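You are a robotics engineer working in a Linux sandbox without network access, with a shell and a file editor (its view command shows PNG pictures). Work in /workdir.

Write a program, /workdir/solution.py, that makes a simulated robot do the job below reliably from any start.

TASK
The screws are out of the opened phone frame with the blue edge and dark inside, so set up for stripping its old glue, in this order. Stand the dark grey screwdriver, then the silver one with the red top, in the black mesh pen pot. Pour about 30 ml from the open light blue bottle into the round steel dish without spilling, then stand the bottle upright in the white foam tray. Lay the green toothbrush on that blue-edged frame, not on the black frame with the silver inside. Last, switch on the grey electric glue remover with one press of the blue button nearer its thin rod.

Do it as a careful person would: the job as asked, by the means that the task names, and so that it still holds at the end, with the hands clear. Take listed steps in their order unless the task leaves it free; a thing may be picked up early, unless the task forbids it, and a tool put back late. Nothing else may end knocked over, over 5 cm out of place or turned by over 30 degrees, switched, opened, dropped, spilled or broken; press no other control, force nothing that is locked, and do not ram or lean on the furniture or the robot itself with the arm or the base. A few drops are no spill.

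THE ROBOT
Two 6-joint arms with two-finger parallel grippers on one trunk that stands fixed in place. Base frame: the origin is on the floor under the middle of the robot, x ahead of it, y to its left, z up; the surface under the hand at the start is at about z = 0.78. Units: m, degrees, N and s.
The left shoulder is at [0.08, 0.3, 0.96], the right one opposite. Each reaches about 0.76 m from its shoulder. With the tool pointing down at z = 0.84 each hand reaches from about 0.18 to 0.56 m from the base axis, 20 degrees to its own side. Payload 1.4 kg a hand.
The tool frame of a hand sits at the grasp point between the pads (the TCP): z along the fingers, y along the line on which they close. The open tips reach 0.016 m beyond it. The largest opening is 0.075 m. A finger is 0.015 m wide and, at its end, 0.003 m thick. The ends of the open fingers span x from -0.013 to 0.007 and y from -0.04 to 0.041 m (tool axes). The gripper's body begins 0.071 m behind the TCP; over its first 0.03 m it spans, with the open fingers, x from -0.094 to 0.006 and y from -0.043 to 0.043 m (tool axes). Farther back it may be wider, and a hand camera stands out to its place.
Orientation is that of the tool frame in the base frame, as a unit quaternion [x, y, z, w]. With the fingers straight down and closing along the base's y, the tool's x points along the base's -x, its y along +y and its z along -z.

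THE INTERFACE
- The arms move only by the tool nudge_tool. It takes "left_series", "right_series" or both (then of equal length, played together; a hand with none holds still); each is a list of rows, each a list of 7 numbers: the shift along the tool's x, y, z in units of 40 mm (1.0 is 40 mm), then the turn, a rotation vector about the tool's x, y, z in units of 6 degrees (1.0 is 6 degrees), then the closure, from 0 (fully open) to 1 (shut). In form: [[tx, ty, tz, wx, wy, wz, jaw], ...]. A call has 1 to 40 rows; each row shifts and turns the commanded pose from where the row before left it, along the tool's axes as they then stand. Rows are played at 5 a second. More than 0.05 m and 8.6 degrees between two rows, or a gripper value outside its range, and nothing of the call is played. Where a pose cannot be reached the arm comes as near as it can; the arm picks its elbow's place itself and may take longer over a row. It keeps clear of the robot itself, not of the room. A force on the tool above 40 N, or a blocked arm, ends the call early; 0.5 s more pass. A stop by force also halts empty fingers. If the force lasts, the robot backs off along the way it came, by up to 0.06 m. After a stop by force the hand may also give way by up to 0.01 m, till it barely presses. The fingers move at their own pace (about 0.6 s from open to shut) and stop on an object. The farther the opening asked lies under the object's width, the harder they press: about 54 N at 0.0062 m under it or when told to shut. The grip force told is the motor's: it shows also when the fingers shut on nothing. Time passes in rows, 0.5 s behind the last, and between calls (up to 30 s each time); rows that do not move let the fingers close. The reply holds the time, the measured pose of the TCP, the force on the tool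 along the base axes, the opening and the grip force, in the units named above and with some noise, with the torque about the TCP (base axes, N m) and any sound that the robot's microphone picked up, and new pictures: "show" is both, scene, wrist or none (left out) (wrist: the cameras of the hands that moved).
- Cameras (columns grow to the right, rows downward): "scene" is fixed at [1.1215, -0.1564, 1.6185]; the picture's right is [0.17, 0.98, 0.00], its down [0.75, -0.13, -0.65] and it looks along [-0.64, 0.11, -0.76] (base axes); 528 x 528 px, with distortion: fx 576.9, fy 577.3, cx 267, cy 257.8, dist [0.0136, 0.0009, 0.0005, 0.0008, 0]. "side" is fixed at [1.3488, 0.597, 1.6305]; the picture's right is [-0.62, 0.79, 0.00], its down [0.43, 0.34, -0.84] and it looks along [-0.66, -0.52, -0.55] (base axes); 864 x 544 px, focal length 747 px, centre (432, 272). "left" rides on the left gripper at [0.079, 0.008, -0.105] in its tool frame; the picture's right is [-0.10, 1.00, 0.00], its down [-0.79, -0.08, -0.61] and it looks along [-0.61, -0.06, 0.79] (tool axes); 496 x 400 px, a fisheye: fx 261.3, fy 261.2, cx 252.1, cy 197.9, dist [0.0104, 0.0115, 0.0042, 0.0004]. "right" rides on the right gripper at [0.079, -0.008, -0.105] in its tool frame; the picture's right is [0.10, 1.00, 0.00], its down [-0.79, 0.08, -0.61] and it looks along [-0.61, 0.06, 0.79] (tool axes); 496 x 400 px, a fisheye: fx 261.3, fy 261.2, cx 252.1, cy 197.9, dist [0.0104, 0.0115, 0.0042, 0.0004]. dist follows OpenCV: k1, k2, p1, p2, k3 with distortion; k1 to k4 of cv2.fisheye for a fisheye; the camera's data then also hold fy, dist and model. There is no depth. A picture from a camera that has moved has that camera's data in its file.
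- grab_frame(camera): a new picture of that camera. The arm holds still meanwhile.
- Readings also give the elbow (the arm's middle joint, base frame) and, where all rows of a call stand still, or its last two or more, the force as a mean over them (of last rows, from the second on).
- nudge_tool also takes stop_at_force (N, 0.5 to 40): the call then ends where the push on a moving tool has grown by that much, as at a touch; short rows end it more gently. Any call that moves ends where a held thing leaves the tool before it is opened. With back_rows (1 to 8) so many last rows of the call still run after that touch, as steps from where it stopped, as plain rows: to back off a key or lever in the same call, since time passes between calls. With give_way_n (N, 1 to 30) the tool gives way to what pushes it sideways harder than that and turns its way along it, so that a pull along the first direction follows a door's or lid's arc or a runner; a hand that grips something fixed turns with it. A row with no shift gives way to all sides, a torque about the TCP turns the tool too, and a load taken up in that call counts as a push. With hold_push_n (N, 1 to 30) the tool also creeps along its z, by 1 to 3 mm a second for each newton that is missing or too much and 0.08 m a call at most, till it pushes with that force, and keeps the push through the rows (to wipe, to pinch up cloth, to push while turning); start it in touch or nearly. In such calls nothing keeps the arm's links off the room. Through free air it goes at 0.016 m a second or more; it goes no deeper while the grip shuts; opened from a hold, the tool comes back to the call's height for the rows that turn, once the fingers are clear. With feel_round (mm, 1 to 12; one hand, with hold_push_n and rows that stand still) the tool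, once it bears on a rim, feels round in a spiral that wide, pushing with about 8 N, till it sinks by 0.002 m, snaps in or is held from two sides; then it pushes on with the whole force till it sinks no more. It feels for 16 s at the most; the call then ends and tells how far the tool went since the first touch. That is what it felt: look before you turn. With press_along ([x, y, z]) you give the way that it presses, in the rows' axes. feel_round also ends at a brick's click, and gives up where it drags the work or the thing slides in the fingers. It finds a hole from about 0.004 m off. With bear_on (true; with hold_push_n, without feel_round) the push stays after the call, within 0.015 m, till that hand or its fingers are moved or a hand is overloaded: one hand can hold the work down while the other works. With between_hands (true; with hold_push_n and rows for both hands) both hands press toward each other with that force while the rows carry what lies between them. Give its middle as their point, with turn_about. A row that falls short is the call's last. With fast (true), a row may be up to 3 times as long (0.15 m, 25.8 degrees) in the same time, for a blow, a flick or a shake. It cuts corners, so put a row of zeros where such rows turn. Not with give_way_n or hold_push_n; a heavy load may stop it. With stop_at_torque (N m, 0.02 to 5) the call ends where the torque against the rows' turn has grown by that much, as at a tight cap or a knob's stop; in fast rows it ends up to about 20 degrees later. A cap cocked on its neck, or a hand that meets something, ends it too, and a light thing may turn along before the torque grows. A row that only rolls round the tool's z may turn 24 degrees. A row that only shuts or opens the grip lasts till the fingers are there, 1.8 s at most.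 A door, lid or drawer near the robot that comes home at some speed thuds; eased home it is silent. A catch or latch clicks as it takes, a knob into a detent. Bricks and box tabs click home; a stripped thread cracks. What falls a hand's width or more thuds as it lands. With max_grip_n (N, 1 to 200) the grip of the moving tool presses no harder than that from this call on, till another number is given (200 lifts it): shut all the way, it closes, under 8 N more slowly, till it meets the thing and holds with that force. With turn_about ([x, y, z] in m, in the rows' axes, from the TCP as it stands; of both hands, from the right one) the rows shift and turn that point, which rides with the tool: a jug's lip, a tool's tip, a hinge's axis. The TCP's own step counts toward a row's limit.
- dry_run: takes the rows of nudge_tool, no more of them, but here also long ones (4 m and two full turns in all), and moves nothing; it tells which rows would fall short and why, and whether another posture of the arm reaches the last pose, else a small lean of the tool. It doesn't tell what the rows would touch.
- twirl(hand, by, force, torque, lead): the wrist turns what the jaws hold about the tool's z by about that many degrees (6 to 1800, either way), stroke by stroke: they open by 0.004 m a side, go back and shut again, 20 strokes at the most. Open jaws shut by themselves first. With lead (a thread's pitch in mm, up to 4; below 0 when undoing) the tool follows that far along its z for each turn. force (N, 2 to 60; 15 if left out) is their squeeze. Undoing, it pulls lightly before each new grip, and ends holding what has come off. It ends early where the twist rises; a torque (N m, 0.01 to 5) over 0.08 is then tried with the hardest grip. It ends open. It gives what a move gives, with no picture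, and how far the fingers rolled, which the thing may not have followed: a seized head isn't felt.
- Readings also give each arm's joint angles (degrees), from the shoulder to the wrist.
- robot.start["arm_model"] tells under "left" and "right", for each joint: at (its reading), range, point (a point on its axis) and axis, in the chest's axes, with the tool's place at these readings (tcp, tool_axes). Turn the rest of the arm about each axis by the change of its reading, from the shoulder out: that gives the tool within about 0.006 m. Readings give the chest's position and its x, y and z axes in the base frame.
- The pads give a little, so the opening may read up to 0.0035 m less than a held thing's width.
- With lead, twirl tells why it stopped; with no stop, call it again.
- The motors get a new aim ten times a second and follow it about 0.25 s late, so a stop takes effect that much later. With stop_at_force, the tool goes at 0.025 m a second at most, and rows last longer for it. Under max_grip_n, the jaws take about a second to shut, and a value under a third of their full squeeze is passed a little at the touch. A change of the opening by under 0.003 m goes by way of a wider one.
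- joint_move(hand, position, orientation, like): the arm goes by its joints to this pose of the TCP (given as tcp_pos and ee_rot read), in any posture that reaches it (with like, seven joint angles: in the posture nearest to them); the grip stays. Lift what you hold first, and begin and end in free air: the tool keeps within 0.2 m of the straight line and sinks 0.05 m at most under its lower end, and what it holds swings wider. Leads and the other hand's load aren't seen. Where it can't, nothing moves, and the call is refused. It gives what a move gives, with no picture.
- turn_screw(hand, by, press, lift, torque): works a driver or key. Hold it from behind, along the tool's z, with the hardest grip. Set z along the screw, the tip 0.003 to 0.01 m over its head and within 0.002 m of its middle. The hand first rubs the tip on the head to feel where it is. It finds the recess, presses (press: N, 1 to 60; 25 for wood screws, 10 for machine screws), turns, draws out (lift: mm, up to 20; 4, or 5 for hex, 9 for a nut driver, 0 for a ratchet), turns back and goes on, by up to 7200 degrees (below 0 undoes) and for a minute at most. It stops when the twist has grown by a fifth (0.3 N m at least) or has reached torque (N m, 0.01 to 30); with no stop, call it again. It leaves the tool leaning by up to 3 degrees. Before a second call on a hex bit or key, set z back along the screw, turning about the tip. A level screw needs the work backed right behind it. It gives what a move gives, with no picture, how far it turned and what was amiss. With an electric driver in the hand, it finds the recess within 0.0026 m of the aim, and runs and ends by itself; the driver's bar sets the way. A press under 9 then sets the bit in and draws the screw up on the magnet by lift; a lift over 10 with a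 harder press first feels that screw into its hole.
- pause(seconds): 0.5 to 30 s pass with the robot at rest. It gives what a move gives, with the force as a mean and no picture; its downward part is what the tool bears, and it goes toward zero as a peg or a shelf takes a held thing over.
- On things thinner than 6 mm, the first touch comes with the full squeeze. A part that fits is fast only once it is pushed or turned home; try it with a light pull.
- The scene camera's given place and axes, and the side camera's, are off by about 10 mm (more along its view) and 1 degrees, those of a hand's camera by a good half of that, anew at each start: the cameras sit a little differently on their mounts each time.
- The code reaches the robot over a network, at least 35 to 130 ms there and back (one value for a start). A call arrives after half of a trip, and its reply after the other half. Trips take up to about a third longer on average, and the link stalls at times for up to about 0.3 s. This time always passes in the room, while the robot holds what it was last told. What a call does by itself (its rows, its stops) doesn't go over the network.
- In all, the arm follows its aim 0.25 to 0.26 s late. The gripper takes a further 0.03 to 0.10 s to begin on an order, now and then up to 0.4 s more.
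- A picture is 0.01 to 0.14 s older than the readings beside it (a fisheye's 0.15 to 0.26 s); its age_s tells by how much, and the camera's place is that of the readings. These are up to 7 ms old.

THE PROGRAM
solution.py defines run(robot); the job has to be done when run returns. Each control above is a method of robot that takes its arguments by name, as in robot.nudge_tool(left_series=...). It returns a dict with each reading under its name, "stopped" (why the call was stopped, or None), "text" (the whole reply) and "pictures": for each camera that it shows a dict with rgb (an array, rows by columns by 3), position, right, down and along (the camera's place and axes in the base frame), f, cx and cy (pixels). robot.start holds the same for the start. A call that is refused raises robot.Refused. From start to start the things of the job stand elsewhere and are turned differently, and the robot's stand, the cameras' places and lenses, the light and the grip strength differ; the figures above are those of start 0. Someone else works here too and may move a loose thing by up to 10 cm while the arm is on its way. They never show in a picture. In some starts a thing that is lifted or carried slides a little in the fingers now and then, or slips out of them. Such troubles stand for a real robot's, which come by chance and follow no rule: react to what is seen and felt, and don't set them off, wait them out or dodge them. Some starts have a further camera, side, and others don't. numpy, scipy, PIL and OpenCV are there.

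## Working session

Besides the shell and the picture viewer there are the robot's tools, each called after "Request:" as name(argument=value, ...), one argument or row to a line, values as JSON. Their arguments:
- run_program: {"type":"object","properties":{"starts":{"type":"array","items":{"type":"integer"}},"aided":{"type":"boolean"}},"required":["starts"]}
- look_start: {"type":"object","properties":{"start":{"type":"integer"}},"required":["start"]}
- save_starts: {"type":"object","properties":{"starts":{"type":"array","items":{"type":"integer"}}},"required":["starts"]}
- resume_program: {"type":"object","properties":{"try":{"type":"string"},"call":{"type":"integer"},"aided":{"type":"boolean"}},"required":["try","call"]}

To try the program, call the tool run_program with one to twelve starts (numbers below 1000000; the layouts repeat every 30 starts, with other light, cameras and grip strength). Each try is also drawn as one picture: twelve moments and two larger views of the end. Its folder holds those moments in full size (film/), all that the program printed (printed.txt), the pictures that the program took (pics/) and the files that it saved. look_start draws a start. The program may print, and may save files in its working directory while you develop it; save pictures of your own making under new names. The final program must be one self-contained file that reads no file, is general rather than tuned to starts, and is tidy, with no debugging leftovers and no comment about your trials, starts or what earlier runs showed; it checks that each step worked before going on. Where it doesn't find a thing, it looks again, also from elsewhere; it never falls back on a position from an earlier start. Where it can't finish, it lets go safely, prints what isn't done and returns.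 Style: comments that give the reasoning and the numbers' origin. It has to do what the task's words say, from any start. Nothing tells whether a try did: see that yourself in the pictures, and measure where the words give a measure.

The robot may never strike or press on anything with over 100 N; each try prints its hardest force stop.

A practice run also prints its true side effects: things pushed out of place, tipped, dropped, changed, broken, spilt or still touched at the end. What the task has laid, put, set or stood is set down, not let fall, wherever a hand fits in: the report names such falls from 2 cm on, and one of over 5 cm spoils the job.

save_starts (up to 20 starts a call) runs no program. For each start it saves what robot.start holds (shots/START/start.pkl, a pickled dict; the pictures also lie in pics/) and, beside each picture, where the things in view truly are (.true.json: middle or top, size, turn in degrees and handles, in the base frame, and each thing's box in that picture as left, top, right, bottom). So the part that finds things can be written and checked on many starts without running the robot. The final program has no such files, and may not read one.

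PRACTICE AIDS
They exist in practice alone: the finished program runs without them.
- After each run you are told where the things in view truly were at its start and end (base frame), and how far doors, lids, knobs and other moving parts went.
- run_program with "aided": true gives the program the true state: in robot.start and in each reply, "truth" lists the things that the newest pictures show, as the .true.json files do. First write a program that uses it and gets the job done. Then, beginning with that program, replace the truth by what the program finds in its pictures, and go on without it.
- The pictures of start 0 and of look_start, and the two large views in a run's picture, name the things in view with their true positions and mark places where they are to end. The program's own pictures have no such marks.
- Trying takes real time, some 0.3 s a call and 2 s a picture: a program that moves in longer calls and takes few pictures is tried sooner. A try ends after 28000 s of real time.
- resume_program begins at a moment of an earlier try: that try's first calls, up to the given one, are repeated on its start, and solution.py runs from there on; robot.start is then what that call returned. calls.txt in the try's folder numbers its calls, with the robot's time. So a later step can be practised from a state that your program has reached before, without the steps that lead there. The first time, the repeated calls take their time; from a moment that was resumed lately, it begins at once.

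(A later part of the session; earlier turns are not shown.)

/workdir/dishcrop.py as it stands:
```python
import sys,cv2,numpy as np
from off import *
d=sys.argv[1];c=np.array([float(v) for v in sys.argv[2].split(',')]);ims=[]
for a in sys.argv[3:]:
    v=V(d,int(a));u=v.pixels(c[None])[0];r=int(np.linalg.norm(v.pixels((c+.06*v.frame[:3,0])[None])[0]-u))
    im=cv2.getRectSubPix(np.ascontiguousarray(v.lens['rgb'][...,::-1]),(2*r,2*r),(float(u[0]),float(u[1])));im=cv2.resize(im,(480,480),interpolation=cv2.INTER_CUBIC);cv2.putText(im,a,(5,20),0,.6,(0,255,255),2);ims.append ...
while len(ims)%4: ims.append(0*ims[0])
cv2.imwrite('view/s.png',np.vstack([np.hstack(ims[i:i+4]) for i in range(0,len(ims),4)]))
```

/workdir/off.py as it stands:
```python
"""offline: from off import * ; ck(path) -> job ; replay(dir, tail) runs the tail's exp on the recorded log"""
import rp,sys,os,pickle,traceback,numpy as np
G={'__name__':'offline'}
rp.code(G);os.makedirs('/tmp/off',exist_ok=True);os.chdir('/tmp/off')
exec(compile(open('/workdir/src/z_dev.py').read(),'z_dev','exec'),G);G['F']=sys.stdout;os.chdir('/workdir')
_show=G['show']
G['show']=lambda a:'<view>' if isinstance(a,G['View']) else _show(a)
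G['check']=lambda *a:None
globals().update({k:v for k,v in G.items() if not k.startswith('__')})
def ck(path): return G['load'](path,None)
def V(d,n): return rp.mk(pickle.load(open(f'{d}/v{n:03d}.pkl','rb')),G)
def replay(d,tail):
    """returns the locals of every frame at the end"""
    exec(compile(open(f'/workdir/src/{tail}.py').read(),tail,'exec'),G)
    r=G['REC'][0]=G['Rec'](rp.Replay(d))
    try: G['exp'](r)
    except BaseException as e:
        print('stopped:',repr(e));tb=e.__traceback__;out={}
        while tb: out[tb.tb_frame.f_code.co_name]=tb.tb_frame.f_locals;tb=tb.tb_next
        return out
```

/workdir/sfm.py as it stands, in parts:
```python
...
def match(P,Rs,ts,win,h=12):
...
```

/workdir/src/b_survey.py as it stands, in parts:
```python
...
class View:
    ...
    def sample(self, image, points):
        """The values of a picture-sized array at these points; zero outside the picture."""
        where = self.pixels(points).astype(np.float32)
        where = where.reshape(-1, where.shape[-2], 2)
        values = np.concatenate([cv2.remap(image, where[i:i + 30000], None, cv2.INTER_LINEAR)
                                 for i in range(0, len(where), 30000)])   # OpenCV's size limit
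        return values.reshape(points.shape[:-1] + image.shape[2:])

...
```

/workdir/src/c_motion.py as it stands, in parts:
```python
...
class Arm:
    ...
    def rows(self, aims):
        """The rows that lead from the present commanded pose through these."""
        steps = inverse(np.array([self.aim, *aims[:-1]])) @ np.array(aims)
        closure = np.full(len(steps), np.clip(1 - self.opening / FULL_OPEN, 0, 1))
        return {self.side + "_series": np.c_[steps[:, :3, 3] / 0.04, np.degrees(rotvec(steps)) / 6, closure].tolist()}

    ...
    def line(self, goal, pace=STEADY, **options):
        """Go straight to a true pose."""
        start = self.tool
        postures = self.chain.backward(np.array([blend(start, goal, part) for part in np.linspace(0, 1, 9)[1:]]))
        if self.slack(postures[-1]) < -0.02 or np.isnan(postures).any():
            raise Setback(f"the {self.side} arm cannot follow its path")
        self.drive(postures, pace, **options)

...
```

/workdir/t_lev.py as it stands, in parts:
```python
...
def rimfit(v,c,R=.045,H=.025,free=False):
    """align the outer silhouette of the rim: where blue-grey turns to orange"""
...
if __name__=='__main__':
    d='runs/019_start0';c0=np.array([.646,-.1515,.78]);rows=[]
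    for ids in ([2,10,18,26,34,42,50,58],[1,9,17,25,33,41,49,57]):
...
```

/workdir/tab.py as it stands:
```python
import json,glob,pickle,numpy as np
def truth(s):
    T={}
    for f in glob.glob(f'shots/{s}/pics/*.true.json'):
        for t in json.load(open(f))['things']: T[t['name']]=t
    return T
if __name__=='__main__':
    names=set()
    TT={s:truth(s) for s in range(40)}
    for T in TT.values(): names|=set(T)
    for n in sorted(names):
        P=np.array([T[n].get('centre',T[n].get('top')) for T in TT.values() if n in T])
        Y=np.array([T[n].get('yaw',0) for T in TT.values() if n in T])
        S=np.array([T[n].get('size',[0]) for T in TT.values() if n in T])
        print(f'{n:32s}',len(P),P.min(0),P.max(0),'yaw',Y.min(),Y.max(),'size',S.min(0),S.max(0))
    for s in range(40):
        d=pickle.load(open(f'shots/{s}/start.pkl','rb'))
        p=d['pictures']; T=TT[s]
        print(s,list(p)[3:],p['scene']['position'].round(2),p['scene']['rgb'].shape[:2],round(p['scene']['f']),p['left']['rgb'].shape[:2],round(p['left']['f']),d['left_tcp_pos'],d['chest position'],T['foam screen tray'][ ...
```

View /workdir/view/s.png

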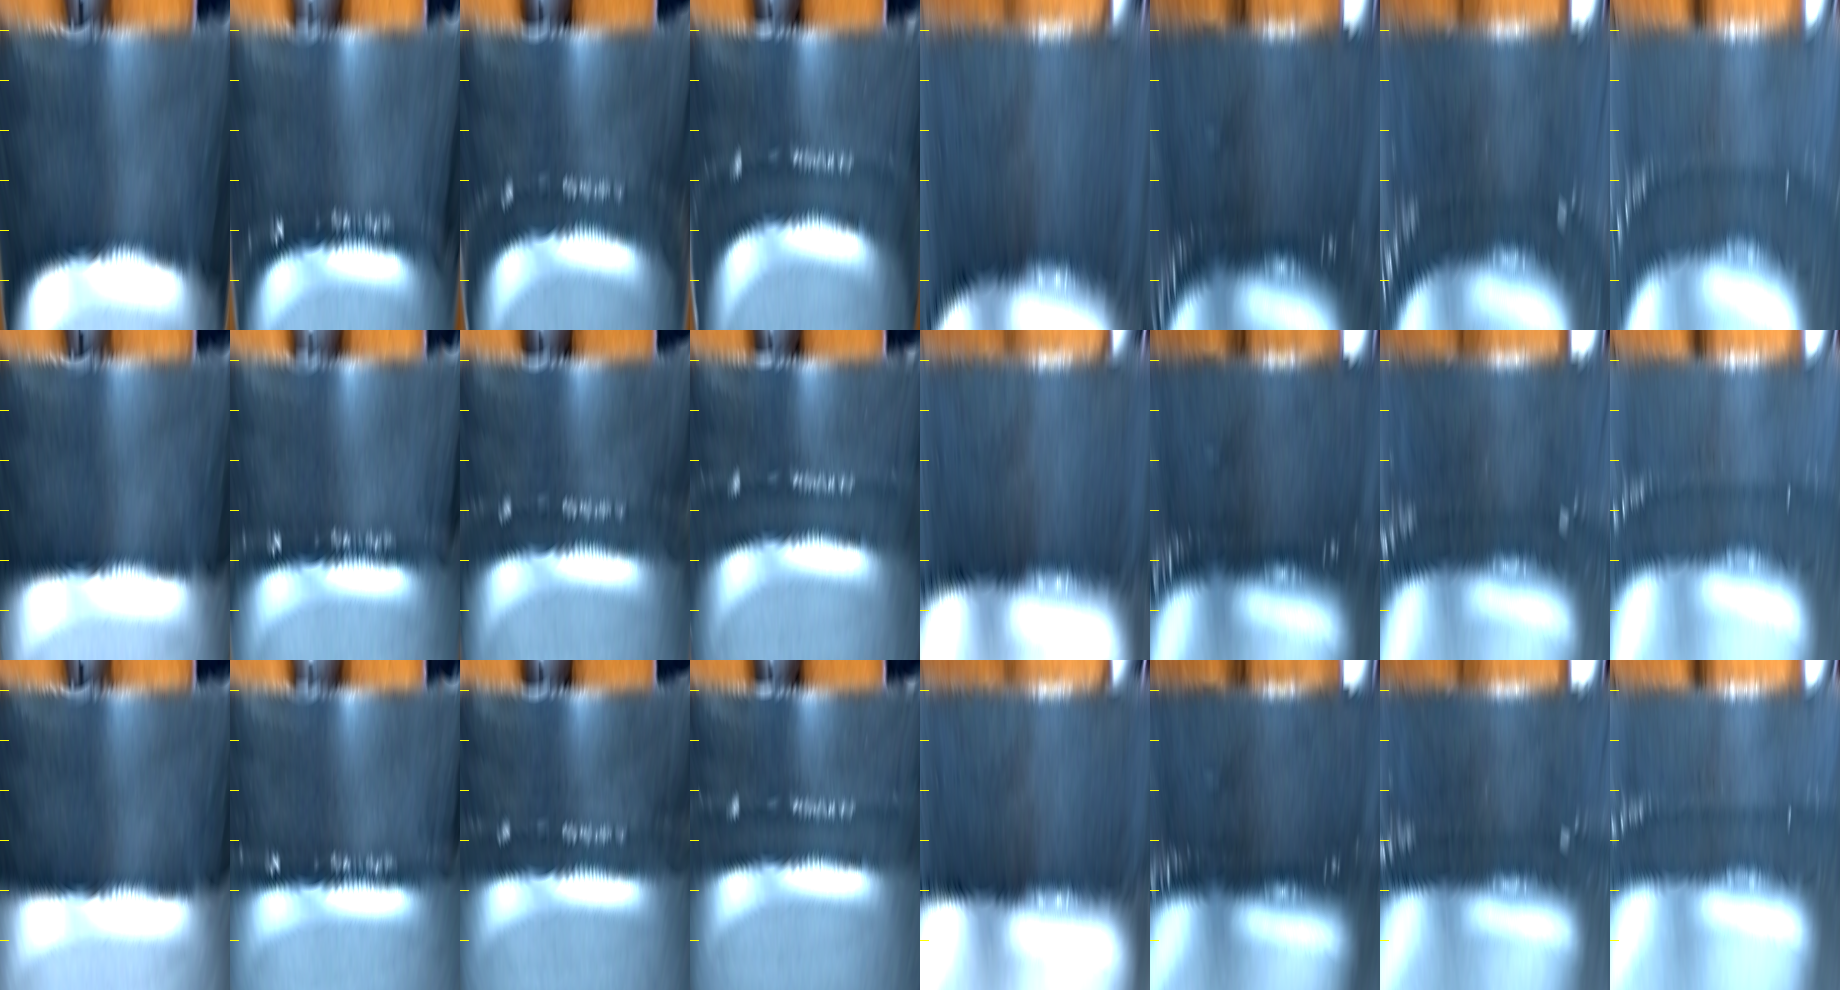

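```bash
cd /workdir && python3 -c "import matplotlib" ; cat > t_lev3.py <<'E'
from t_lev import *
d='runs/019_start0';c0=np.array([.646,-.1515,.78])
W=np.full((900,1800,3),255,np.uint8);cols=[(0,0,0),(120,120,120),(200,200,0),(255,0,255),(255,0,0),(0,160,0),(0,140,255),(0,0,255)]
z=np.linspace(.001,-.034,351)
for row,ids in enumerate(([2,10,18,26,34,42,50,58],[1,9,17,25,33,41,49,57])):
  for n,col in zip(ids,cols):
    v=V(d,n);c,e=rimfit(v,c0)
    a0=np.arctan2(*(c-v.eye)[1::-1]);ang=a0+np.linspace(-1.2,1.2,200)
    r=.0445+z*((.0445-.036)/.025)
    P=c+np.stack([r[:,None]*np.cos(ang),r[:,None]*np.sin(ang),z[:,None]+0*ang],-1)
    im=np.log(v.sample(v.lens['rgb'].astype(np.float32),P)+4)
    L=np.median(im.mean(2),1);h=(im[...,0]-im[...,1]).mean(1);
    g=im.mean(2);rough=np.abs(g-ndimage.gaussian_filter1d(g,8,axis=0));rough=np.sqrt(((g-ndimage.gaussian_filter1d(g,4,axis=1))**2).mean(1))
    for k,(y,lo,hi) in enumerate(((L,4.0,5.4),(h,-.4,-.1),(rough,0,.12))):
        pts=np.c_[600*k+np.arange(351)*1.7,450*row+440-430*(y-lo)/(hi-lo)].astype(np.int32);cv2.polylines(W,[pts],False,col,1,cv2.LINE_AA)
        for t in range(0,35,5): cv2.line(W,(int(600*k+(10+10*t)*1.7),450*row+430),(int(600*k+(10+10*t)*1.7),450*row+445),(0,0,0));cv2.putText(W,str(t),(int(600*k+(10+10*t)*1.7),450*row+425),0,.4,(0,0,0))
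cv2.imwrite('view/s.png',W)
E
python3 t_lev3.py
```

```text
Traceback (most recent call last):
  File "<string>", line 1, in <module>
    import matplotlib
ModuleNotFoundError: No module named 'matplotlib'
```

View /workdir/view/s.png

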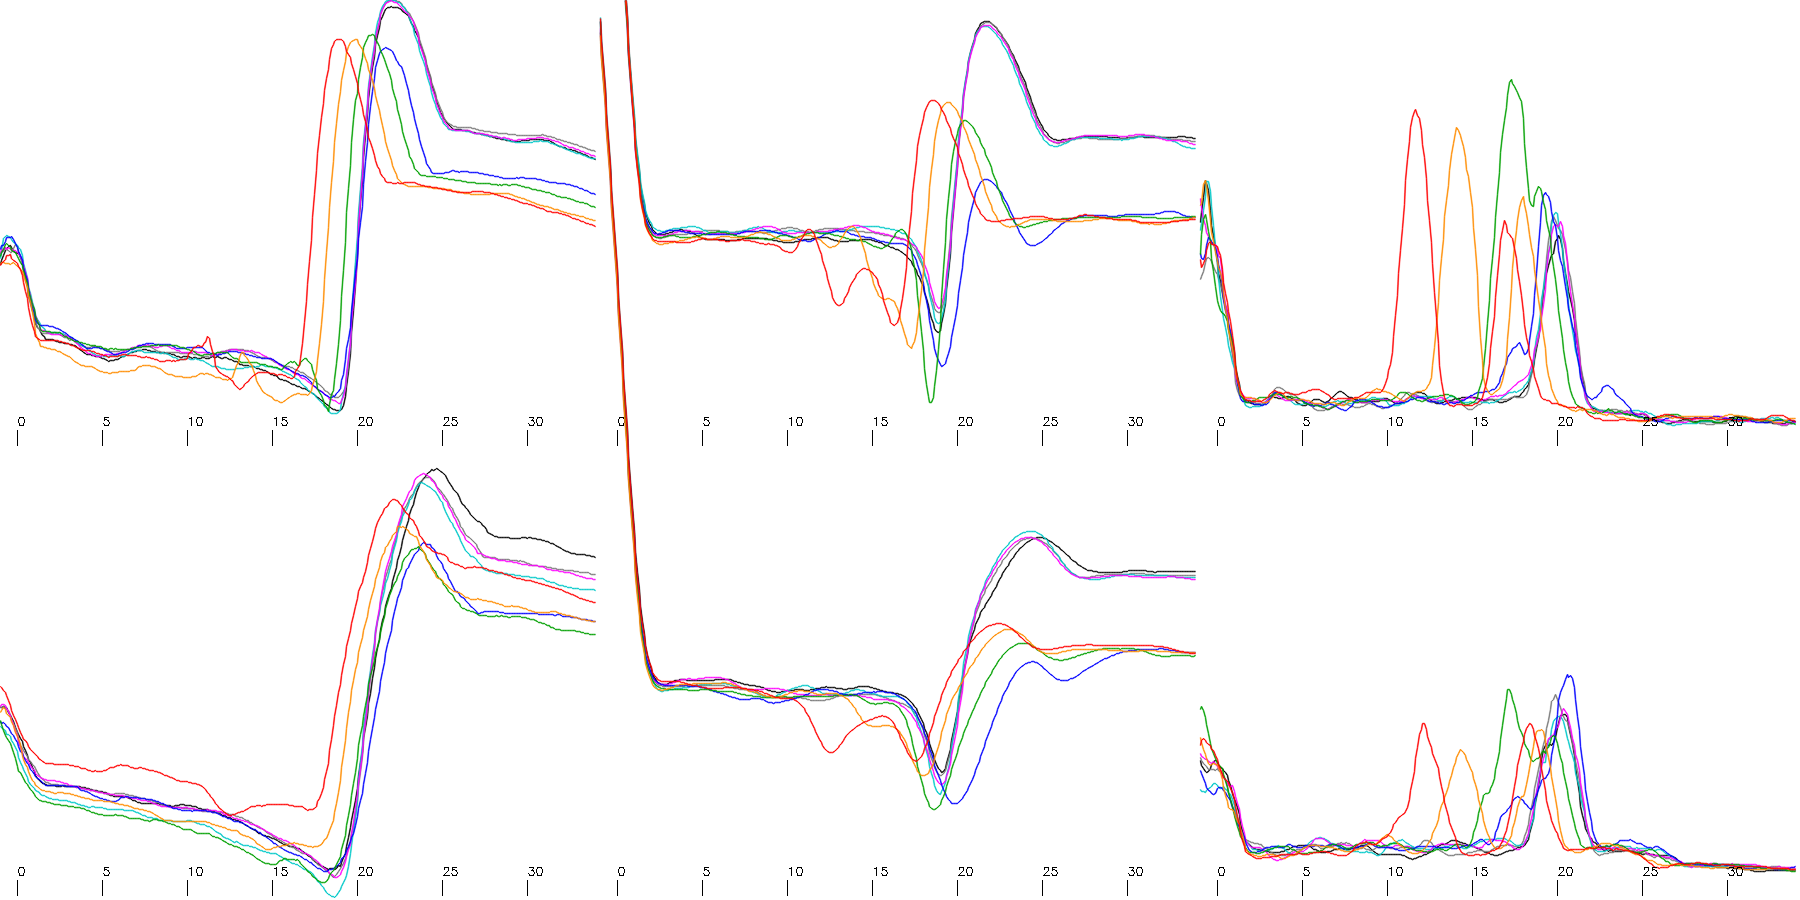

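```bash
cd /workdir
cat t_plan.py t_why.py mock.py; python3 tab.py 2>/dev/null | head -40
```

```text
import rp,sys,time,numpy as np,tab,mock
g=rp.code(globals())
def note(*a): print('   ',*[x.name if isinstance(x,Model) else np.round(x,2) if not isinstance(x,str) else x for x in a])
def truth_places(s):
    T=tab.truth(s);out={}
    for m,n,off,dy in ((GREY_DRIVER,'grey precision screwdriver',0,0),(SILVER_DRIVER,'silver precision screwdriver',-.069,0),(TOOTHBRUSH,'cleaning toothbrush',0,0),(POT,'pen pot',0,0),(BOTTLE,'alcohol bottle',0,0),(DISH,'steel screw dish',0,0),(TRAY,'foam screen tray',0,0),(FRAME,'blue phone frame',0,90)):
        t=T[n];y=np.radians(t['yaw']+dy);c=t.get('centre',t.get('top'))
        out[m]=m.lying(c[0]+off*np.cos(y),c[1]+off*np.sin(y),y)
    return out
def setup(s):
    j=Job(mock.Mock(s,globals()));h=np.load('runs/012_start0/h.npy');T0,T=tab.truth(0)['blue phone frame']['centre'],tab.truth(s)['blue phone frame']['centre']
    h[(np.hypot(j.room.xs[:,None]-.62,j.room.ys+.29)<.07)]=0;h[(np.hypot(j.room.xs[:,None]-.47,j.room.ys-.026)<.06)]=0
    if s%30==15:
        X=np.stack(np.broadcast_arrays(j.room.xs[:,None]-T[0],j.room.ys-T[1]),-1)@turn('z',np.pi/4)[:2,:2].T+T0[:2]
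        h=ndimage.map_coordinates(h,np.moveaxis((X-[j.room.xs[0],j.room.ys[0]])/.008,-1,0),order=0)
    else: h=ndimage.shift(h,(np.array(T)-T0)[:2]/.008,order=0)
    j.room.set_heights(h)
    for m,f in truth_places(s).items(): j.note(m,f)
    for a in j.arms.values(): a.drive([a.chain.backward(j.rest_pose(a))])
    return j
if __name__=='__main__':
  for s in map(int,sys.argv[1:]):
    j=setup(s);pl=j.places;print(s);t=time.time()
    for m,goal in ((GREY_DRIVER,into_pot(pl[POT],GREY_DRIVER)),(SILVER_DRIVER,into_pot(pl[POT],SILVER_DRIVER)),(TOOTHBRUSH,onto_frame(pl[FRAME]))):
        try: j.plan_grasp(m,pl[m],pinch(pl[m],*PINCHES[m]),[goal],.025,.028)
        except Setback as e: print(e)
    try: j.plan_grasp(BOTTLE,pl[BOTTLE],clasp(pl[BOTTLE]),[over_dish(pl[DISH]),into_tray(pl[TRAY])],.07,.06)
    except Setback as e: print(e)
    print(time.time()-t)
from t_plan import *
def why(arm,legs):
    for tools,opening,load,skip in legs:
        tools=tools.reshape(-1,4,4);load=load.reshape(-1,4)
        for T in tools:
            q=arm.chain.backward(T);limbs=arm.limbs(q);room=arm.room
            fing=carried(T,balls(np.vstack([finger_points(opening, sign, 10) for sign in (-1, 1)]), 0.0))
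            f=lambda sh,*a:'%4.0f'%(1000*room.gap(sh,*a)) if len(sh) else '   -'
            print('   tcp',np.round(T[:3,3]*1000),'tilt %3.0f'%np.degrees(np.arccos(-T[2,2])),'q',np.round(np.degrees(q)),'slack %.2f'%arm.slack(q),'gap %4.0f'%(1000*arm.gaps(q,opening,load,skip,True).min()),'body',f(carried(T,HAND[:-2])),'cam',f(carried(T,HAND[-2:])),'limb',f(limbs[4:]),'fing',f(fing,skip,.04),'load',f(carried(T,load),skip,.04))
def best(j,arm,m,grasp,goals,opening,release):
    tools,bounds=grasp;frame=j.places[m]
    def legs(numbers):
        tool = tools(*numbers[:len(bounds)])
        taking = tool[...,None,:,:] @ shift(z=np.array([-0.06, 0])), opening, NOTHING, (m.name,)
        return [taking, *j.legs(m, inverse(tool) @ frame, goals, numbers[len(bounds):], release)]
    v,n=optimise(lambda n:arm.merit(legs(n)),bounds + [b for _, more in goals for b in more], j.random)
    print(m.name,arm.side,round(v,2),n);why(arm,legs(n))
if __name__=='__main__':
    s=int(sys.argv[1]);j=setup(s);pl=j.places
    m=GREY_DRIVER;best(j,j.arms[sys.argv[2]],m,pinch(pl[m],*PINCHES[m]),[into_pot(pl[POT],m)],.025,.028)
    m=BOTTLE;best(j,j.arms['right'],m,clasp(pl[m]),[over_dish(pl[DISH]),into_tray(pl[TRAY])],.07,.06)
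"""kinematic stand-in for planning tests (no pictures beyond the start's)"""
import pickle,copy,numpy as np,rp
class Mock:
    class Refused(Exception): pass
    def __init__(s,n,g):
        s.g=g;s.start=pickle.load(open(f'/workdir/shots/{n}/start.pkl','rb'));s.r=dict(s.start);s.trace=[]
        s.ch={k:g['Chain'](s.start,k) for k in ('left','right')}
    def nudge_tool(s,**k):
        g=s.g;R=g['Rotation'];r=dict(s.r)
        for side in('left','right'):
            if side+'_series' not in k: continue
            T=g['pose'](R.from_quat(r[side+'_ee_rot']).as_matrix(),r[side+'_tcp_pos'])
            for row in k[side+'_series']:
                row=np.array(row);assert np.linalg.norm(row[:3])<=1.25 and np.linalg.norm(row[3:6])<=8.6/6
                T=T@g['twist'](np.r_[np.radians(row[3:6]*6),row[:3]*.04]);s.trace.append((side,s.ch[side].backward(T)))
            r[side+'_tcp_pos']=T[:3,3];r[side+'_ee_rot']=R.from_matrix(T[:3,:3]).as_quat();r[side+'_grip_width']=.075*(1-row[6])
            r[side+'_joint angles']=np.insert(np.degrees(s.ch[side].backward(T)),2,0)
        s.r=r;return r
SIM card                         2 [0.584 0.253 0.781] [0.584 0.253 0.781] yaw -90.0 -90.0 size [0.015 0.012 0.001] [0.015 0.012 0.001]
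alcohol bottle                   40 [ 0.252 -0.626  0.841] [ 0.64  -0.158  0.841] yaw -180.0 171.0 size [0.037 0.037 0.123] [0.037 0.037 0.123]
alcohol bottle cap               3 [ 0.53  -0.27   0.788] [ 0.53  -0.27   0.788] yaw -90.0 -90.0 size [0.024 0.024 0.016] [0.024 0.024 0.016]
black phone frame                39 [ 0.383 -0.394  0.784] [ 0.433 -0.294  0.784] yaw -90.0 -90.0 size [0.081 0.153 0.009] [0.081 0.153 0.009]
blue phone frame                 40 [ 0.224 -0.406  0.786] [ 0.448 -0.03   0.786] yaw -169.0 -123.0 size [0.075 0.162 0.009] [0.075 0.162 0.009]
cleaning toothbrush              40 [ 0.478 -0.255  0.786] [0.528 0.268 0.786] yaw -101.0 -56.0 size [0.188 0.019 0.011] [0.188 0.019 0.011]
contact cleaner can              26 [ 0.396 -0.447  0.896] [ 0.446 -0.397  0.896] yaw 154.0 154.0 size [0.066 0.066 0.231] [0.066 0.066 0.231]
contact cleaner spray button     3 [ 0.446 -0.397  1.021] [ 0.446 -0.397  1.021] yaw 0 0 size [0] [0]
electric glue remover            34 [ 0.139 -0.449  0.793] [ 0.421 -0.172  0.794] yaw -42.0 3.0 size [0.104 0.031 0.024] [0.104 0.031 0.024]
foam screen tray                 40 [ 0.283 -0.735  0.784] [ 0.72  -0.22   0.784] yaw -135.0 -90.0 size [0.166 0.078] [0.166 0.078]
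glue remover power button        39 [ 0.404 -0.221  0.807] [ 0.454 -0.121  0.807] yaw 0 0 size [0] [0]
glue remover rod                 5 [ 0.216 -0.517  0.794] [ 0.524 -0.217  0.794] yaw 0 0 size [0] [0]
glue remover speed button        34 [ 0.413 -0.223  0.807] [ 0.413 -0.123  0.807] yaw 0 0 size [0] [0]
grey precision screwdriver       40 [ 0.345 -0.163  0.787] [0.4   0.264 0.787] yaw -20.0 125.0 size [0.107 0.014 0.014] [0.107 0.014 0.014]
grey screwdriver swivel top      26 [ 0.343 -0.222  0.788] [0.429 0.229 0.789] yaw 0 0 size [0] [0]
opening pick                     3 [ 0.602 -0.309  0.78 ] [ 0.602 -0.309  0.78 ] yaw -70.0 -70.0 size [0.023 0.026 0.001] [0.023 0.026 0.001]
orange rubber band               1 [ 0.43  -0.437  0.781] [ 0.43  -0.437  0.781] yaw 0 0 size [0] [0]
peeled screen film               36 [ 0.461 -0.313  0.78 ] [ 0.511 -0.213  0.78 ] yaw 0 0 size [0] [0]
pen pot                          40 [ 0.296 -0.272  0.829] [0.503 0.157 0.829] yaw -160.0 180.0 size [0.08  0.08  0.098] [0.08  0.08  0.098]
phone                            13 [0.445 0.41  0.784] [0.445 0.41  0.784] yaw -82.0 -82.0 size [0.076 0.162 0.009] [0.076 0.162 0.009]
screen glue tube                 36 [0.517 0.316 0.79 ] [0.517 0.416 0.79 ] yaw -138.0 -138.0 size [0.144 0.042 0.02 ] [0.144 0.042 0.02 ]
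silver precision screwdriver     40 [ 0.436 -0.158  0.786] [0.528 0.362 0.786] yaw -148.0 167.0 size [0.128 0.011 0.011] [0.128 0.011 0.011]
silver screwdriver swivel top    13 [0.544 0.297 0.789] [0.544 0.397 0.789] yaw 0 0 size [0] [0]
steel screw dish                 40 [ 0.332 -0.573  0.792] [ 0.64  -0.07   0.792] yaw -135.0 82.0 size [0.092 0.09  0.025] [0.092 0.09  0.025]
steel tweezers                   1 [ 0.356 -0.488  0.781] [ 0.356 -0.488  0.781] yaw -164.0 -164.0 size [0.157 0.011 0.002] [0.157 0.011 0.002]
tweezers spring leg              1 [ 0.353 -0.489  0.785] [ 0.353 -0.489  0.785] yaw 0 0 size [0] [0]
work mat                         1 [ 0.225 -0.424  0.781] [ 0.225 -0.424  0.781] yaw -135.0 -135.0 size [0.21  0.176 0.002] [0.21  0.176 0.002]
0 ['side'] [ 1.12 -0.16  1.62] (528, 528) 577 (400, 496) 261 [0.3981, 0.3025, 0.8847] [-0.0, 0.0001, 0.9599] [0.72, -0.32, 0.784] -90.0
1 ['side'] [1.11 0.21 1.6 ] (528, 528) 493 (400, 496) 261 [0.3974, 0.2973, 0.8856] [-0.0, 0.0001, 0.96] [0.72, -0.27, 0.784] -90.0
2 ['side'] [ 0.8  -0.46  1.71] (528, 528) 466 (400, 496) 261 [0.394, 0.3007, 0.8909] [0.0001, 0.0, 0.96] [0.72, -0.27, 0.784] -90.0
3 ['side'] [1.   0.19 1.69] (528, 528) 509 (400, 496) 261 [0.3972, 0.3011, 0.8854] [-0.0, 0.0, 0.96] [0.72, -0.32, 0.784] -90.0
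4 ['side'] [1.12 0.02 1.63] (528, 528) 506 (400, 496) 261 [0.3981, 0.2973, 0.8847] [-0.0001, 0.0001, 0.9598] [0.72, -0.32, 0.784] -90.0
5 ['side'] [ 1.28 -0.01  1.41] (528, 528) 501 (400, 496) 261 [0.3979, 0.2995, 0.8851] [0.0001, -0.0, 0.96] [0.72, -0.27, 0.784] -90.0
6 ['side'] [ 1.06 -0.03  1.68] (528, 528) 531 (400, 496) 261 [0.3985, 0.3025, 0.8855] [-0.0003, 0.0, 0.9599] [0.72, -0.32, 0.784] -90.0
7 ['side'] [ 1.08 -0.08  1.66] (528, 528) 545 (400, 496) 261 [0.3968, 0.3001, 0.8855] [-0.0, 0.0, 0.9601] [0.72, -0.32, 0.784] -90.0
8 ['side'] [ 0.96 -0.3   1.71] (528, 528) 481 (400, 496) 261 [0.3982, 0.2992, 0.8853] [0.0, 0.0001, 0.96] [0.72, -0.32, 0.784] -90.0
9 ['side'] [0.98 0.2  1.69] (528, 528) 497 (400, 496) 261 [0.3974, 0.3026, 0.8861] [0.0001, -0.0002, 0.9598] [0.72, -0.27, 0.784] -90.0
10 ['side'] [1.15 0.07 1.57] (528, 528) 489 (400, 496) 261 [0.3978, 0.2969, 0.8855] [0.0, -0.0, 0.9601] [0.72, -0.27, 0.784] -90.0
11 ['side'] [1.22 0.17 1.48] (528, 528) 482 (400, 496) 261 [0.3944, 0.2992, 0.8899] [-0.0001, -0.0, 0.9599] [0.72, -0.27, 0.784] -90.0
12 ['side'] [ 0.94 -0.53  1.52] (528, 528) 504 (400, 496) 261 [0.3986, 0.3027, 0.8857] [-0.0, 0.0001, 0.9598] [0.72, -0.22, 0.784] -90.0
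```

```bash
cd /workdir && (python3 t_plan.py $(seq 0 14) > o0.txt 2>&1 & python3 t_plan.py $(seq 15 29) > o1.txt 2>&1; wait); cat > t_sum.py <<'E'
import sys,re,tab,numpy as np
cur=None;rows={}
for f in ('o0.txt','o1.txt'):
    for l in open(f):
        if re.fullmatch(r'\d+\n',l): cur=int(l);rows[cur]={}
        m=re.match(r'\s+plan (.*) (left|right) (\S+)',l)
        if m: rows[cur].setdefault(m[1],[]).append(float(m[3]))
for s,r in rows.items():
    T=tab.truth(s);g=T['grey precision screwdriver'];v=T['silver precision screwdriver']
    print('%2d'%s,' | '.join('%5.2f %s'%(max(x),'LR'[int(np.argmax(x))]) for x in r.values()),' pot',T['pen pot']['centre'][:2],'grey',g['centre'][:2],g['yaw'],'silv',v['centre'][:2],v['yaw'],'bot',T['alcohol bottle']['centre'][:2],'dish',T['steel screw dish']['centre'][:2])
E
python3 t_sum.py
```

```text
 0  0.36 L |  0.77 L |  1.04 L |  0.56 R  pot [0.47, 0.026] grey [0.395, 0.164] 125.0 silv [0.486, 0.262] -148.0 bot [0.619, -0.291] dish [0.64, -0.17]
 1  0.41 L |  0.77 L |  1.11 L |  0.61 R  pot [0.48, 0.07] grey [0.395, 0.214] 125.0 silv [0.486, 0.312] -148.0 bot [0.626, -0.231] dish [0.611, -0.138]
 2  0.38 L |  0.77 L |  1.11 L |  0.42 R  pot [0.47, 0.071] grey [0.395, 0.214] 125.0 silv [0.486, 0.312] -148.0 bot [0.64, -0.262] dish [0.64, -0.12]
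 3  0.19 L |  0.77 L |  1.02 L |  0.62 R  pot [0.391, 0.036] grey [0.395, 0.164] 125.0 silv [0.486, 0.262] -148.0 bot [0.614, -0.279] dish [0.64, -0.17]
 4  0.56 L |  0.77 L |  1.03 L |  0.64 R  pot [0.493, 0.009] grey [0.395, 0.164] 125.0 silv [0.486, 0.262] -148.0 bot [0.624, -0.26] dish [0.64, -0.17]
 5 -0.16 L |  0.77 L |  1.11 L |  0.35 R  pot [0.401, 0.098] grey [0.395, 0.214] 125.0 silv [0.486, 0.312] -148.0 bot [0.637, -0.267] dish [0.61, -0.131]
 6  0.39 L |  0.77 L |  1.01 L |  0.27 R  pot [0.461, 0.011] grey [0.395, 0.164] 125.0 silv [0.486, 0.262] -148.0 bot [0.636, -0.313] dish [0.64, -0.17]
 7 -0.01 L |  0.77 L |  1.03 L |  0.60 R  pot [0.384, 0.047] grey [0.395, 0.164] 125.0 silv [0.486, 0.262] -148.0 bot [0.631, -0.287] dish [0.64, -0.17]
 8  0.42 L |  0.77 L |  1.01 L |  0.57 R  pot [0.466, 0.009] grey [0.395, 0.164] 125.0 silv [0.486, 0.262] -148.0 bot [0.614, -0.291] dish [0.64, -0.17]
 9  0.35 L |  0.76 L |  1.10 L |  0.67 R  pot [0.458, 0.067] grey [0.395, 0.214] 125.0 silv [0.486, 0.312] -148.0 bot [0.589, -0.369] dish [0.601, -0.137]
10  0.36 L |  0.77 L |  1.11 L |  0.66 R  pot [0.464, 0.07] grey [0.395, 0.214] 125.0 silv [0.486, 0.312] -148.0 bot [0.602, -0.368] dish [0.64, -0.12]
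11  0.37 L |  0.76 L |  1.09 L |  0.54 R  pot [0.455, 0.062] grey [0.395, 0.214] 125.0 silv [0.486, 0.312] -148.0 bot [0.619, -0.258] dish [0.64, -0.12]
12 -0.30 L |  0.73 L |  1.14 L |  0.24 R  pot [0.402, 0.152] grey [0.395, 0.264] 125.0 silv [0.486, 0.362] -148.0 bot [0.637, -0.219] dish [0.64, -0.07]
13  0.38 L |  0.83 L |  1.13 L |  0.46 R  pot [0.34, 0.123] grey [0.345, 0.264] 125.0 silv [0.436, 0.362] -148.0 bot [0.585, -0.217] dish [0.59, -0.07]
14  0.32 L |  0.77 L |  1.04 L |  0.34 R  pot [0.462, 0.027] grey [0.395, 0.164] 125.0 silv [0.486, 0.262] -148.0 bot [0.624, -0.321] dish [0.608, -0.178]
15  0.44 R |  0.25 R |  1.12 R |  0.68 R  pot [0.296, -0.272] grey [0.395, -0.163] 80.0 silv [0.528, -0.158] 167.0 bot [0.252, -0.626] dish [0.332, -0.573]
16  0.39 L |  0.76 L |  1.10 L |  0.42 R  pot [0.465, 0.065] grey [0.395, 0.214] 125.0 silv [0.486, 0.312] -148.0 bot [0.637, -0.262] dish [0.64, -0.12]
17  0.30 L |  0.82 L |  1.13 L |  0.62 R  pot [0.389, 0.121] grey [0.345, 0.264] 125.0 silv [0.436, 0.362] -148.0 bot [0.574, -0.158] dish [0.59, -0.07]
18  0.47 L |  0.76 L |  1.10 L |  0.59 R  pot [0.474, 0.057] grey [0.395, 0.214] 125.0 silv [0.486, 0.312] -148.0 bot [0.616, -0.224] dish [0.64, -0.12]
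19  0.92 L |  0.77 L |  1.10 L |  0.61 R  pot [0.412, 0.072] grey [0.389, 0.153] 16.0 silv [0.486, 0.312] -148.0 bot [0.633, -0.207] dish [0.64, -0.12]
20  0.19 L |  0.77 L |  1.11 L |  0.44 R  pot [0.4, 0.084] grey [0.395, 0.214] 125.0 silv [0.486, 0.312] -148.0 bot [0.631, -0.271] dish [0.64, -0.12]
21  0.30 L |  0.82 L |  1.13 L |  0.53 R  pot [0.396, 0.121] grey [0.345, 0.264] 125.0 silv [0.436, 0.362] -148.0 bot [0.587, -0.215] dish [0.59, -0.07]
22 -0.11 L |  0.77 L |  1.11 L |  0.46 R  pot [0.407, 0.106] grey [0.395, 0.214] 125.0 silv [0.486, 0.312] -148.0 bot [0.621, -0.259] dish [0.64, -0.12]
23  0.62 L |  0.75 L |  1.13 L |  0.64 R  pot [0.4, 0.157] grey [0.4, 0.245] 17.0 silv [0.486, 0.362] -148.0 bot [0.595, -0.338] dish [0.64, -0.07]
24  0.52 L |  0.76 L |  1.11 L |  0.29 R  pot [0.503, 0.071] grey [0.395, 0.214] 125.0 silv [0.486, 0.312] -148.0 bot [0.629, -0.277] dish [0.64, -0.12]
25  0.41 L |  0.76 L |  1.11 L |  0.62 R  pot [0.48, 0.07] grey [0.395, 0.214] 125.0 silv [0.486, 0.312] -148.0 bot [0.626, -0.204] dish [0.64, -0.12]
26  0.41 L |  0.77 L |  1.11 L |  0.48 R  pot [0.48, 0.07] grey [0.395, 0.214] 125.0 silv [0.486, 0.312] -148.0 bot [0.627, -0.224] dish [0.64, -0.12]
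27  1.04 L |  0.76 L |  1.11 L |  0.42 R  pot [0.48, 0.07] grey [0.399, 0.187] -20.0 silv [0.486, 0.312] -148.0 bot [0.634, -0.262] dish [0.64, -0.12]
28  0.06 L |  0.75 L |  1.13 L |  0.59 R  pot [0.387, 0.143] grey [0.395, 0.264] 125.0 silv [0.486, 0.362] -148.0 bot [0.62, -0.172] dish [0.64, -0.07]
29  0.41 L |  0.76 L |  1.11 L |  0.62 R  pot [0.48, 0.07] grey [0.395, 0.214] 125.0 silv [0.486, 0.312] -148.0 bot [0.613, -0.204] dish [0.64, -0.12]
```

```bash
cd /workdir && for s in 0 17 24; do echo == $s; python3 t_why.py $s left; done 2>&1 | cut -c1-190
```

```text
== 0
dark grey screwdriver left 0.36 [ 0.346  0.981 -1.171  0.397  3.142  0.024  0.   ]
   tcp [415. 135. 855.] tilt  20 q [ 24.  24. 104.  35.  80. -30.] slack 0.93 gap   57 body   69 cam  126 limb  137 fing   57 load    -
   tcp [427. 119. 798.] tilt  20 q [ 25.  33. 104.  25.  80. -28.] slack 1.10 gap    9 body    9 cam   69 limb   78 fing    9 load    -
   tcp [ 474.   18. 1005.] tilt  85 q [ 21.  16. 122. -41.  44.  -5.] slack 0.73 gap   24 body  126 cam   62 limb  215 fing  120 load   24
   tcp [474.  18. 920.] tilt  85 q [ 21.  30. 127. -60.  44.  -5.] slack 0.49 gap   11 body   45 cam   41 limb  158 fing   35 load   11
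   tcp [474.  18. 890.] tilt  85 q [ 21.  36. 128. -66.  44.  -5.] slack 0.38 gap    8 body   22 cam   11 limb  134 fing    8 load   11
   tcp [468.  31. 891.] tilt  85 q [ 19.  34. 130. -67.  42.  -5.] slack 0.37 gap    9 body   35 cam   12 limb  139 fing    9 load    -
   tcp [ 468.   31. 1006.] tilt  85 q [ 19.  14. 124. -41.  42.  -5.] slack 0.70 gap   75 body  131 cam   75 limb  216 fing  122 load    -
light blue bottle right 0.68 [ 0.291  0.975  0.078  1.682 -2.673  0.299  0.086  0.021  0.735]
   tcp [ 569. -306.  891.] tilt  56 q [ -6.  25. 112. -10.  72. -13.] slack 1.11 gap   55 body   76 cam   55 limb   81 fing   96 load    -
   tcp [ 616. -292.  857.] tilt  56 q [ -3.  37. 100. -12.  74. -11.] slack 1.25 gap   25 body   27 cam   25 limb   93 fing   56 load    -
   tcp [ 639. -190.  902.] tilt  56 q [ 9. 38. 88. -1. 84. -4.] slack 1.09 gap   13 body   47 cam   71 limb  158 fing   83 load   13
   tcp [ 642. -211.  901.] tilt  51 q [ 13.  40.  83.   6.  98. -31.] slack 1.01 gap   29 body   62 cam   62 limb  167 fing   67 load   29
   tcp [ 643. -222.  885.] tilt  51 q [ 17.  45.  80.   7. 112. -51.] slack 0.97 gap   44 body   63 cam   56 limb  159 fing   44 load   49
   tcp [ 644. -225.  870.] tilt  53 q [ 19.  50.  78.   6. 122. -62.] slack 0.93 gap   30 body   64 cam   55 limb  154 fing   30 load   44
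   tcp [ 644. -225.  873.] tilt  58 q [ 21.  55.  75.   7. 132. -73.] slack 0.79 gap   35 body   51 cam   65 limb  133 fing   35 load   48
   tcp [ 644. -223.  883.] tilt  63 q [ 23.  58.  71.   7. 142. -82.] slack 0.62 gap   31 body   39 cam   83 limb  112 fing   31 load   56
   tcp [ 717. -342.  896.] tilt  56 q [ -9.  63.  43.  24.  62. -22.] slack 0.32 gap   41 body   41 cam   68 limb   53 fing  118 load   48
   tcp [ 717. -342.  861.] tilt  56 q [ -9.  64.  49.  17.  62. -22.] slack 0.41 gap   13 body   22 cam   37 limb   46 fing   83 load   13
   tcp [ 680. -360.  889.] tilt  56 q [-12.  52.  65.  14.  60. -23.] slack 0.69 gap   40 body   44 cam   54 limb   40 fing  111 load    -
   tcp [ 680. -360.  924.] tilt  56 q [-12.  50.  60.  21.  60. -23.] slack 0.60 gap   54 body   68 cam   54 limb   59 fing  146 load    -
== 17
dark grey screwdriver left 0.3 [ 0.361  0.823 -1.385  0.4   -3.142  0.026  0.   ]
   tcp [365. 236. 854.] tilt  21 q [ 10.   9. 125.  32.  75. -44.] slack 0.88 gap   50 body   66 cam  124 limb  144 fing   50 load    -
   tcp [377. 219. 798.] tilt  21 q [ 12.  19. 127.  19.  76. -41.] slack 0.84 gap    7 body    7 cam   68 limb   88 fing    9 load    -
   tcp [ 390.  113. 1005.] tilt  86 q [  5.   1. 138. -33.  16. -15.] slack 0.25 gap   24 body  125 cam   61 limb  210 fing  120 load   23
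   tcp [390. 113. 920.] tilt  86 q [  5.  18. 145. -58.  16. -15.] slack 0.25 gap    9 body   45 cam   39 limb  148 fing   35 load    9
   tcp [390. 113. 890.] tilt  86 q [  5.  25. 146. -66.  16. -15.] slack 0.25 gap    8 body   22 cam    9 limb  131 fing    8 load    9
   tcp [388. 128. 891.] tilt  86 q [  2.  24. 146. -62.  14. -18.] slack 0.20 gap    8 body   36 cam   10 limb  143 fing    8 load    -
   tcp [ 388.  128. 1006.] tilt  86 q [  2.  -1. 138. -29.  14. -18.] slack 0.20 gap   74 body  130 cam   74 limb  219 fing  122 load    -
light blue bottle right 0.74 [ 0.206  0.892  0.08   1.844 -2.59   0.531  0.088  0.017  1.024]
   tcp [ 526. -168.  897.] tilt  51 q [ 17.  19. 115.  -5.  94.   3.] slack 1.05 gap   74 body   85 cam   74 limb  123 fing   88 load    -
   tcp [ 571. -159.  859.] tilt  51 q [ 16.  32. 105.  -8.  94.   3.] slack 1.22 gap   27 body   27 cam   35 limb  114 fing   40 load    -
   tcp [592. -89. 904.] tilt  51 q [ 25.  37.  85.   8. 104.  11.] slack 1.05 gap   13 body   46 cam   82 limb  163 fing   85 load   13
   tcp [ 598. -109.  903.] tilt  54 q [ 27.  39.  85.   6. 112. -20.] slack 1.05 gap   29 body   52 cam   62 limb  160 fing   68 load   29
   tcp [ 601. -119.  886.] tilt  54 q [ 30.  45.  83.   6. 122. -44.] slack 0.98 gap   39 body   39 cam   54 limb  142 fing   45 load   49
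   tcp [ 602. -122.  870.] tilt  56 q [ 32.  50.  80.   7. 129. -57.] slack 0.85 gap   30 body   36 cam   48 limb  132 fing   30 load   44
   tcp [ 602. -122.  875.] tilt  59 q [ 34.  55.  73.  13. 138. -68.] slack 0.69 gap   38 body   45 cam   56 limb  138 fing   38 load   50
   tcp [ 602. -119.  885.] tilt  64 q [ 35.  61.  65.  21. 148. -76.] slack 0.53 gap   29 body   36 cam   72 limb  122 fing   29 load   58
   tcp [ 667. -238.  898.] tilt  51 q [  3.  46.  71.  13.  78. -10.] slack 0.81 gap   48 body   57 cam   75 limb   66 fing  120 load   48
   tcp [ 667. -238.  863.] tilt  51 q [  3.  48.  75.   6.  78. -10.] slack 0.87 gap   13 body   39 cam   40 limb   53 fing   85 load   13
   tcp [ 630. -250.  895.] tilt  51 q [  2.  38.  87.   6.  77. -10.] slack 1.07 gap   58 body   60 cam   69 limb   58 fing  116 load    -
   tcp [ 630. -250.  930.] tilt  51 q [  2.  35.  82.  13.  77. -10.] slack 1.00 gap   69 body   85 cam   69 limb   79 fing  151 load    -
== 24
dark grey screwdriver left 0.52 [ 0.283  0.588 -0.581  0.379  3.142  0.025  0.   ]
   tcp [417. 182. 856.] tilt  16 q [ 18.  24. 104.  39.  80. -36.] slack 0.85 gap   67 body   72 cam  134 limb  135 fing   67 load    -
   tcp [427. 168. 798.] tilt  16 q [ 19.  32. 106.  29.  81. -35.] slack 1.03 gap   11 body   17 cam   76 limb   75 fing   11 load    -
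   tcp [ 509.   67. 1006.] tilt  83 q [ 25.  10. 128. -40.  82.  -1.] slack 0.83 gap   24 body  131 cam   70 limb  208 fing  120 load   24
   tcp [509.  67. 921.] tilt  83 q [ 25.  24. 134. -61.  82.  -1.] slack 0.48 gap   10 body   50 cam   47 limb  163 fing   36 load   10
   tcp [509.  67. 891.] tilt  83 q [ 25.  31. 135. -68.  82.  -1.] slack 0.35 gap   10 body   26 cam   17 limb  138 fing   10 load   10
   tcp [496.  75. 893.] tilt  83 q [ 24.  28. 138. -69.  81.  -1.] slack 0.33 gap   11 body   39 cam   19 limb  148 fing   11 load    -
   tcp [ 496.   75. 1008.] tilt  83 q [ 24.   6. 131. -40.  81.  -1.] slack 0.77 gap   83 body  136 cam   83 limb  209 fing  123 load    -
light blue bottle right 0.28 [-0.982  0.847  0.08  -1.44   1.664 -0.224  0.086  0.011  1.809]
   tcp [ 602. -237.  899.] tilt  49 q [ 16.  54.  50.  57. 136.  64.] slack 0.44 gap   82 body   83 cam   82 limb  160 fing   97 load    -
   tcp [ 627. -275.  859.] tilt  49 q [ 11.  59.  51.  47. 134.  58.] slack 0.46 gap   25 body   25 cam   58 limb  107 fing   81 load    -
   tcp [ 635. -100.  904.] tilt  49 q [ 25.  54.  53.  33. 119.  29.] slack 0.49 gap   13 body  123 cam   76 limb  201 fing   84 load   13
   tcp [632. -80. 903.] tilt  41 q [20. 51. 56. 32. 97. 51.] slack 0.55 gap   29 body  113 cam   76 limb  207 fing   69 load   29
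   tcp [631. -70. 887.] tilt  43 q [15. 52. 64. 23. 78. 67.] slack 0.68 gap   47 body   68 cam   88 limb  149 fing   47 load   49
   tcp [631. -67. 871.] tilt  48 q [12. 55. 69. 14. 66. 76.] slack 0.73 gap   32 body   54 cam   97 limb  102 fing   32 load   44
   tcp [631. -67. 873.] tilt  56 q [10. 57. 70.  6. 53. 87.] slack 0.54 gap   37 body   38 cam  122 limb   69 fing   37 load   48
   tcp [631. -70. 883.] tilt  64 q [ 8. 60. 72. -2. 43. 98.] slack 0.34 gap   14 body   14 cam  129 limb   46 fing   23 load   56
   tcp [ 717. -280.  898.] tilt  49 q [  4.  66.  31.  35. 104.  13.] slack 0.11 gap   12 body   38 cam   12 limb  103 fing  119 load   48
   tcp [ 717. -280.  863.] tilt  49 q [  4.  66.  41.  27. 104.  13.] slack 0.27 gap    6 body    6 cam    6 limb   99 fing   84 load   13
   tcp [ 681. -271.  897.] tilt  49 q [  6.  52.  59.  22. 105.  14.] slack 0.60 gap   34 body   34 cam   47 limb  120 fing  116 load    -
   tcp [ 681. -271.  932.] tilt  49 q [  6.  51.  53.  29. 105.  14.] slack 0.49 gap   58 body   69 cam   58 limb  133 fing  142 load    -
```

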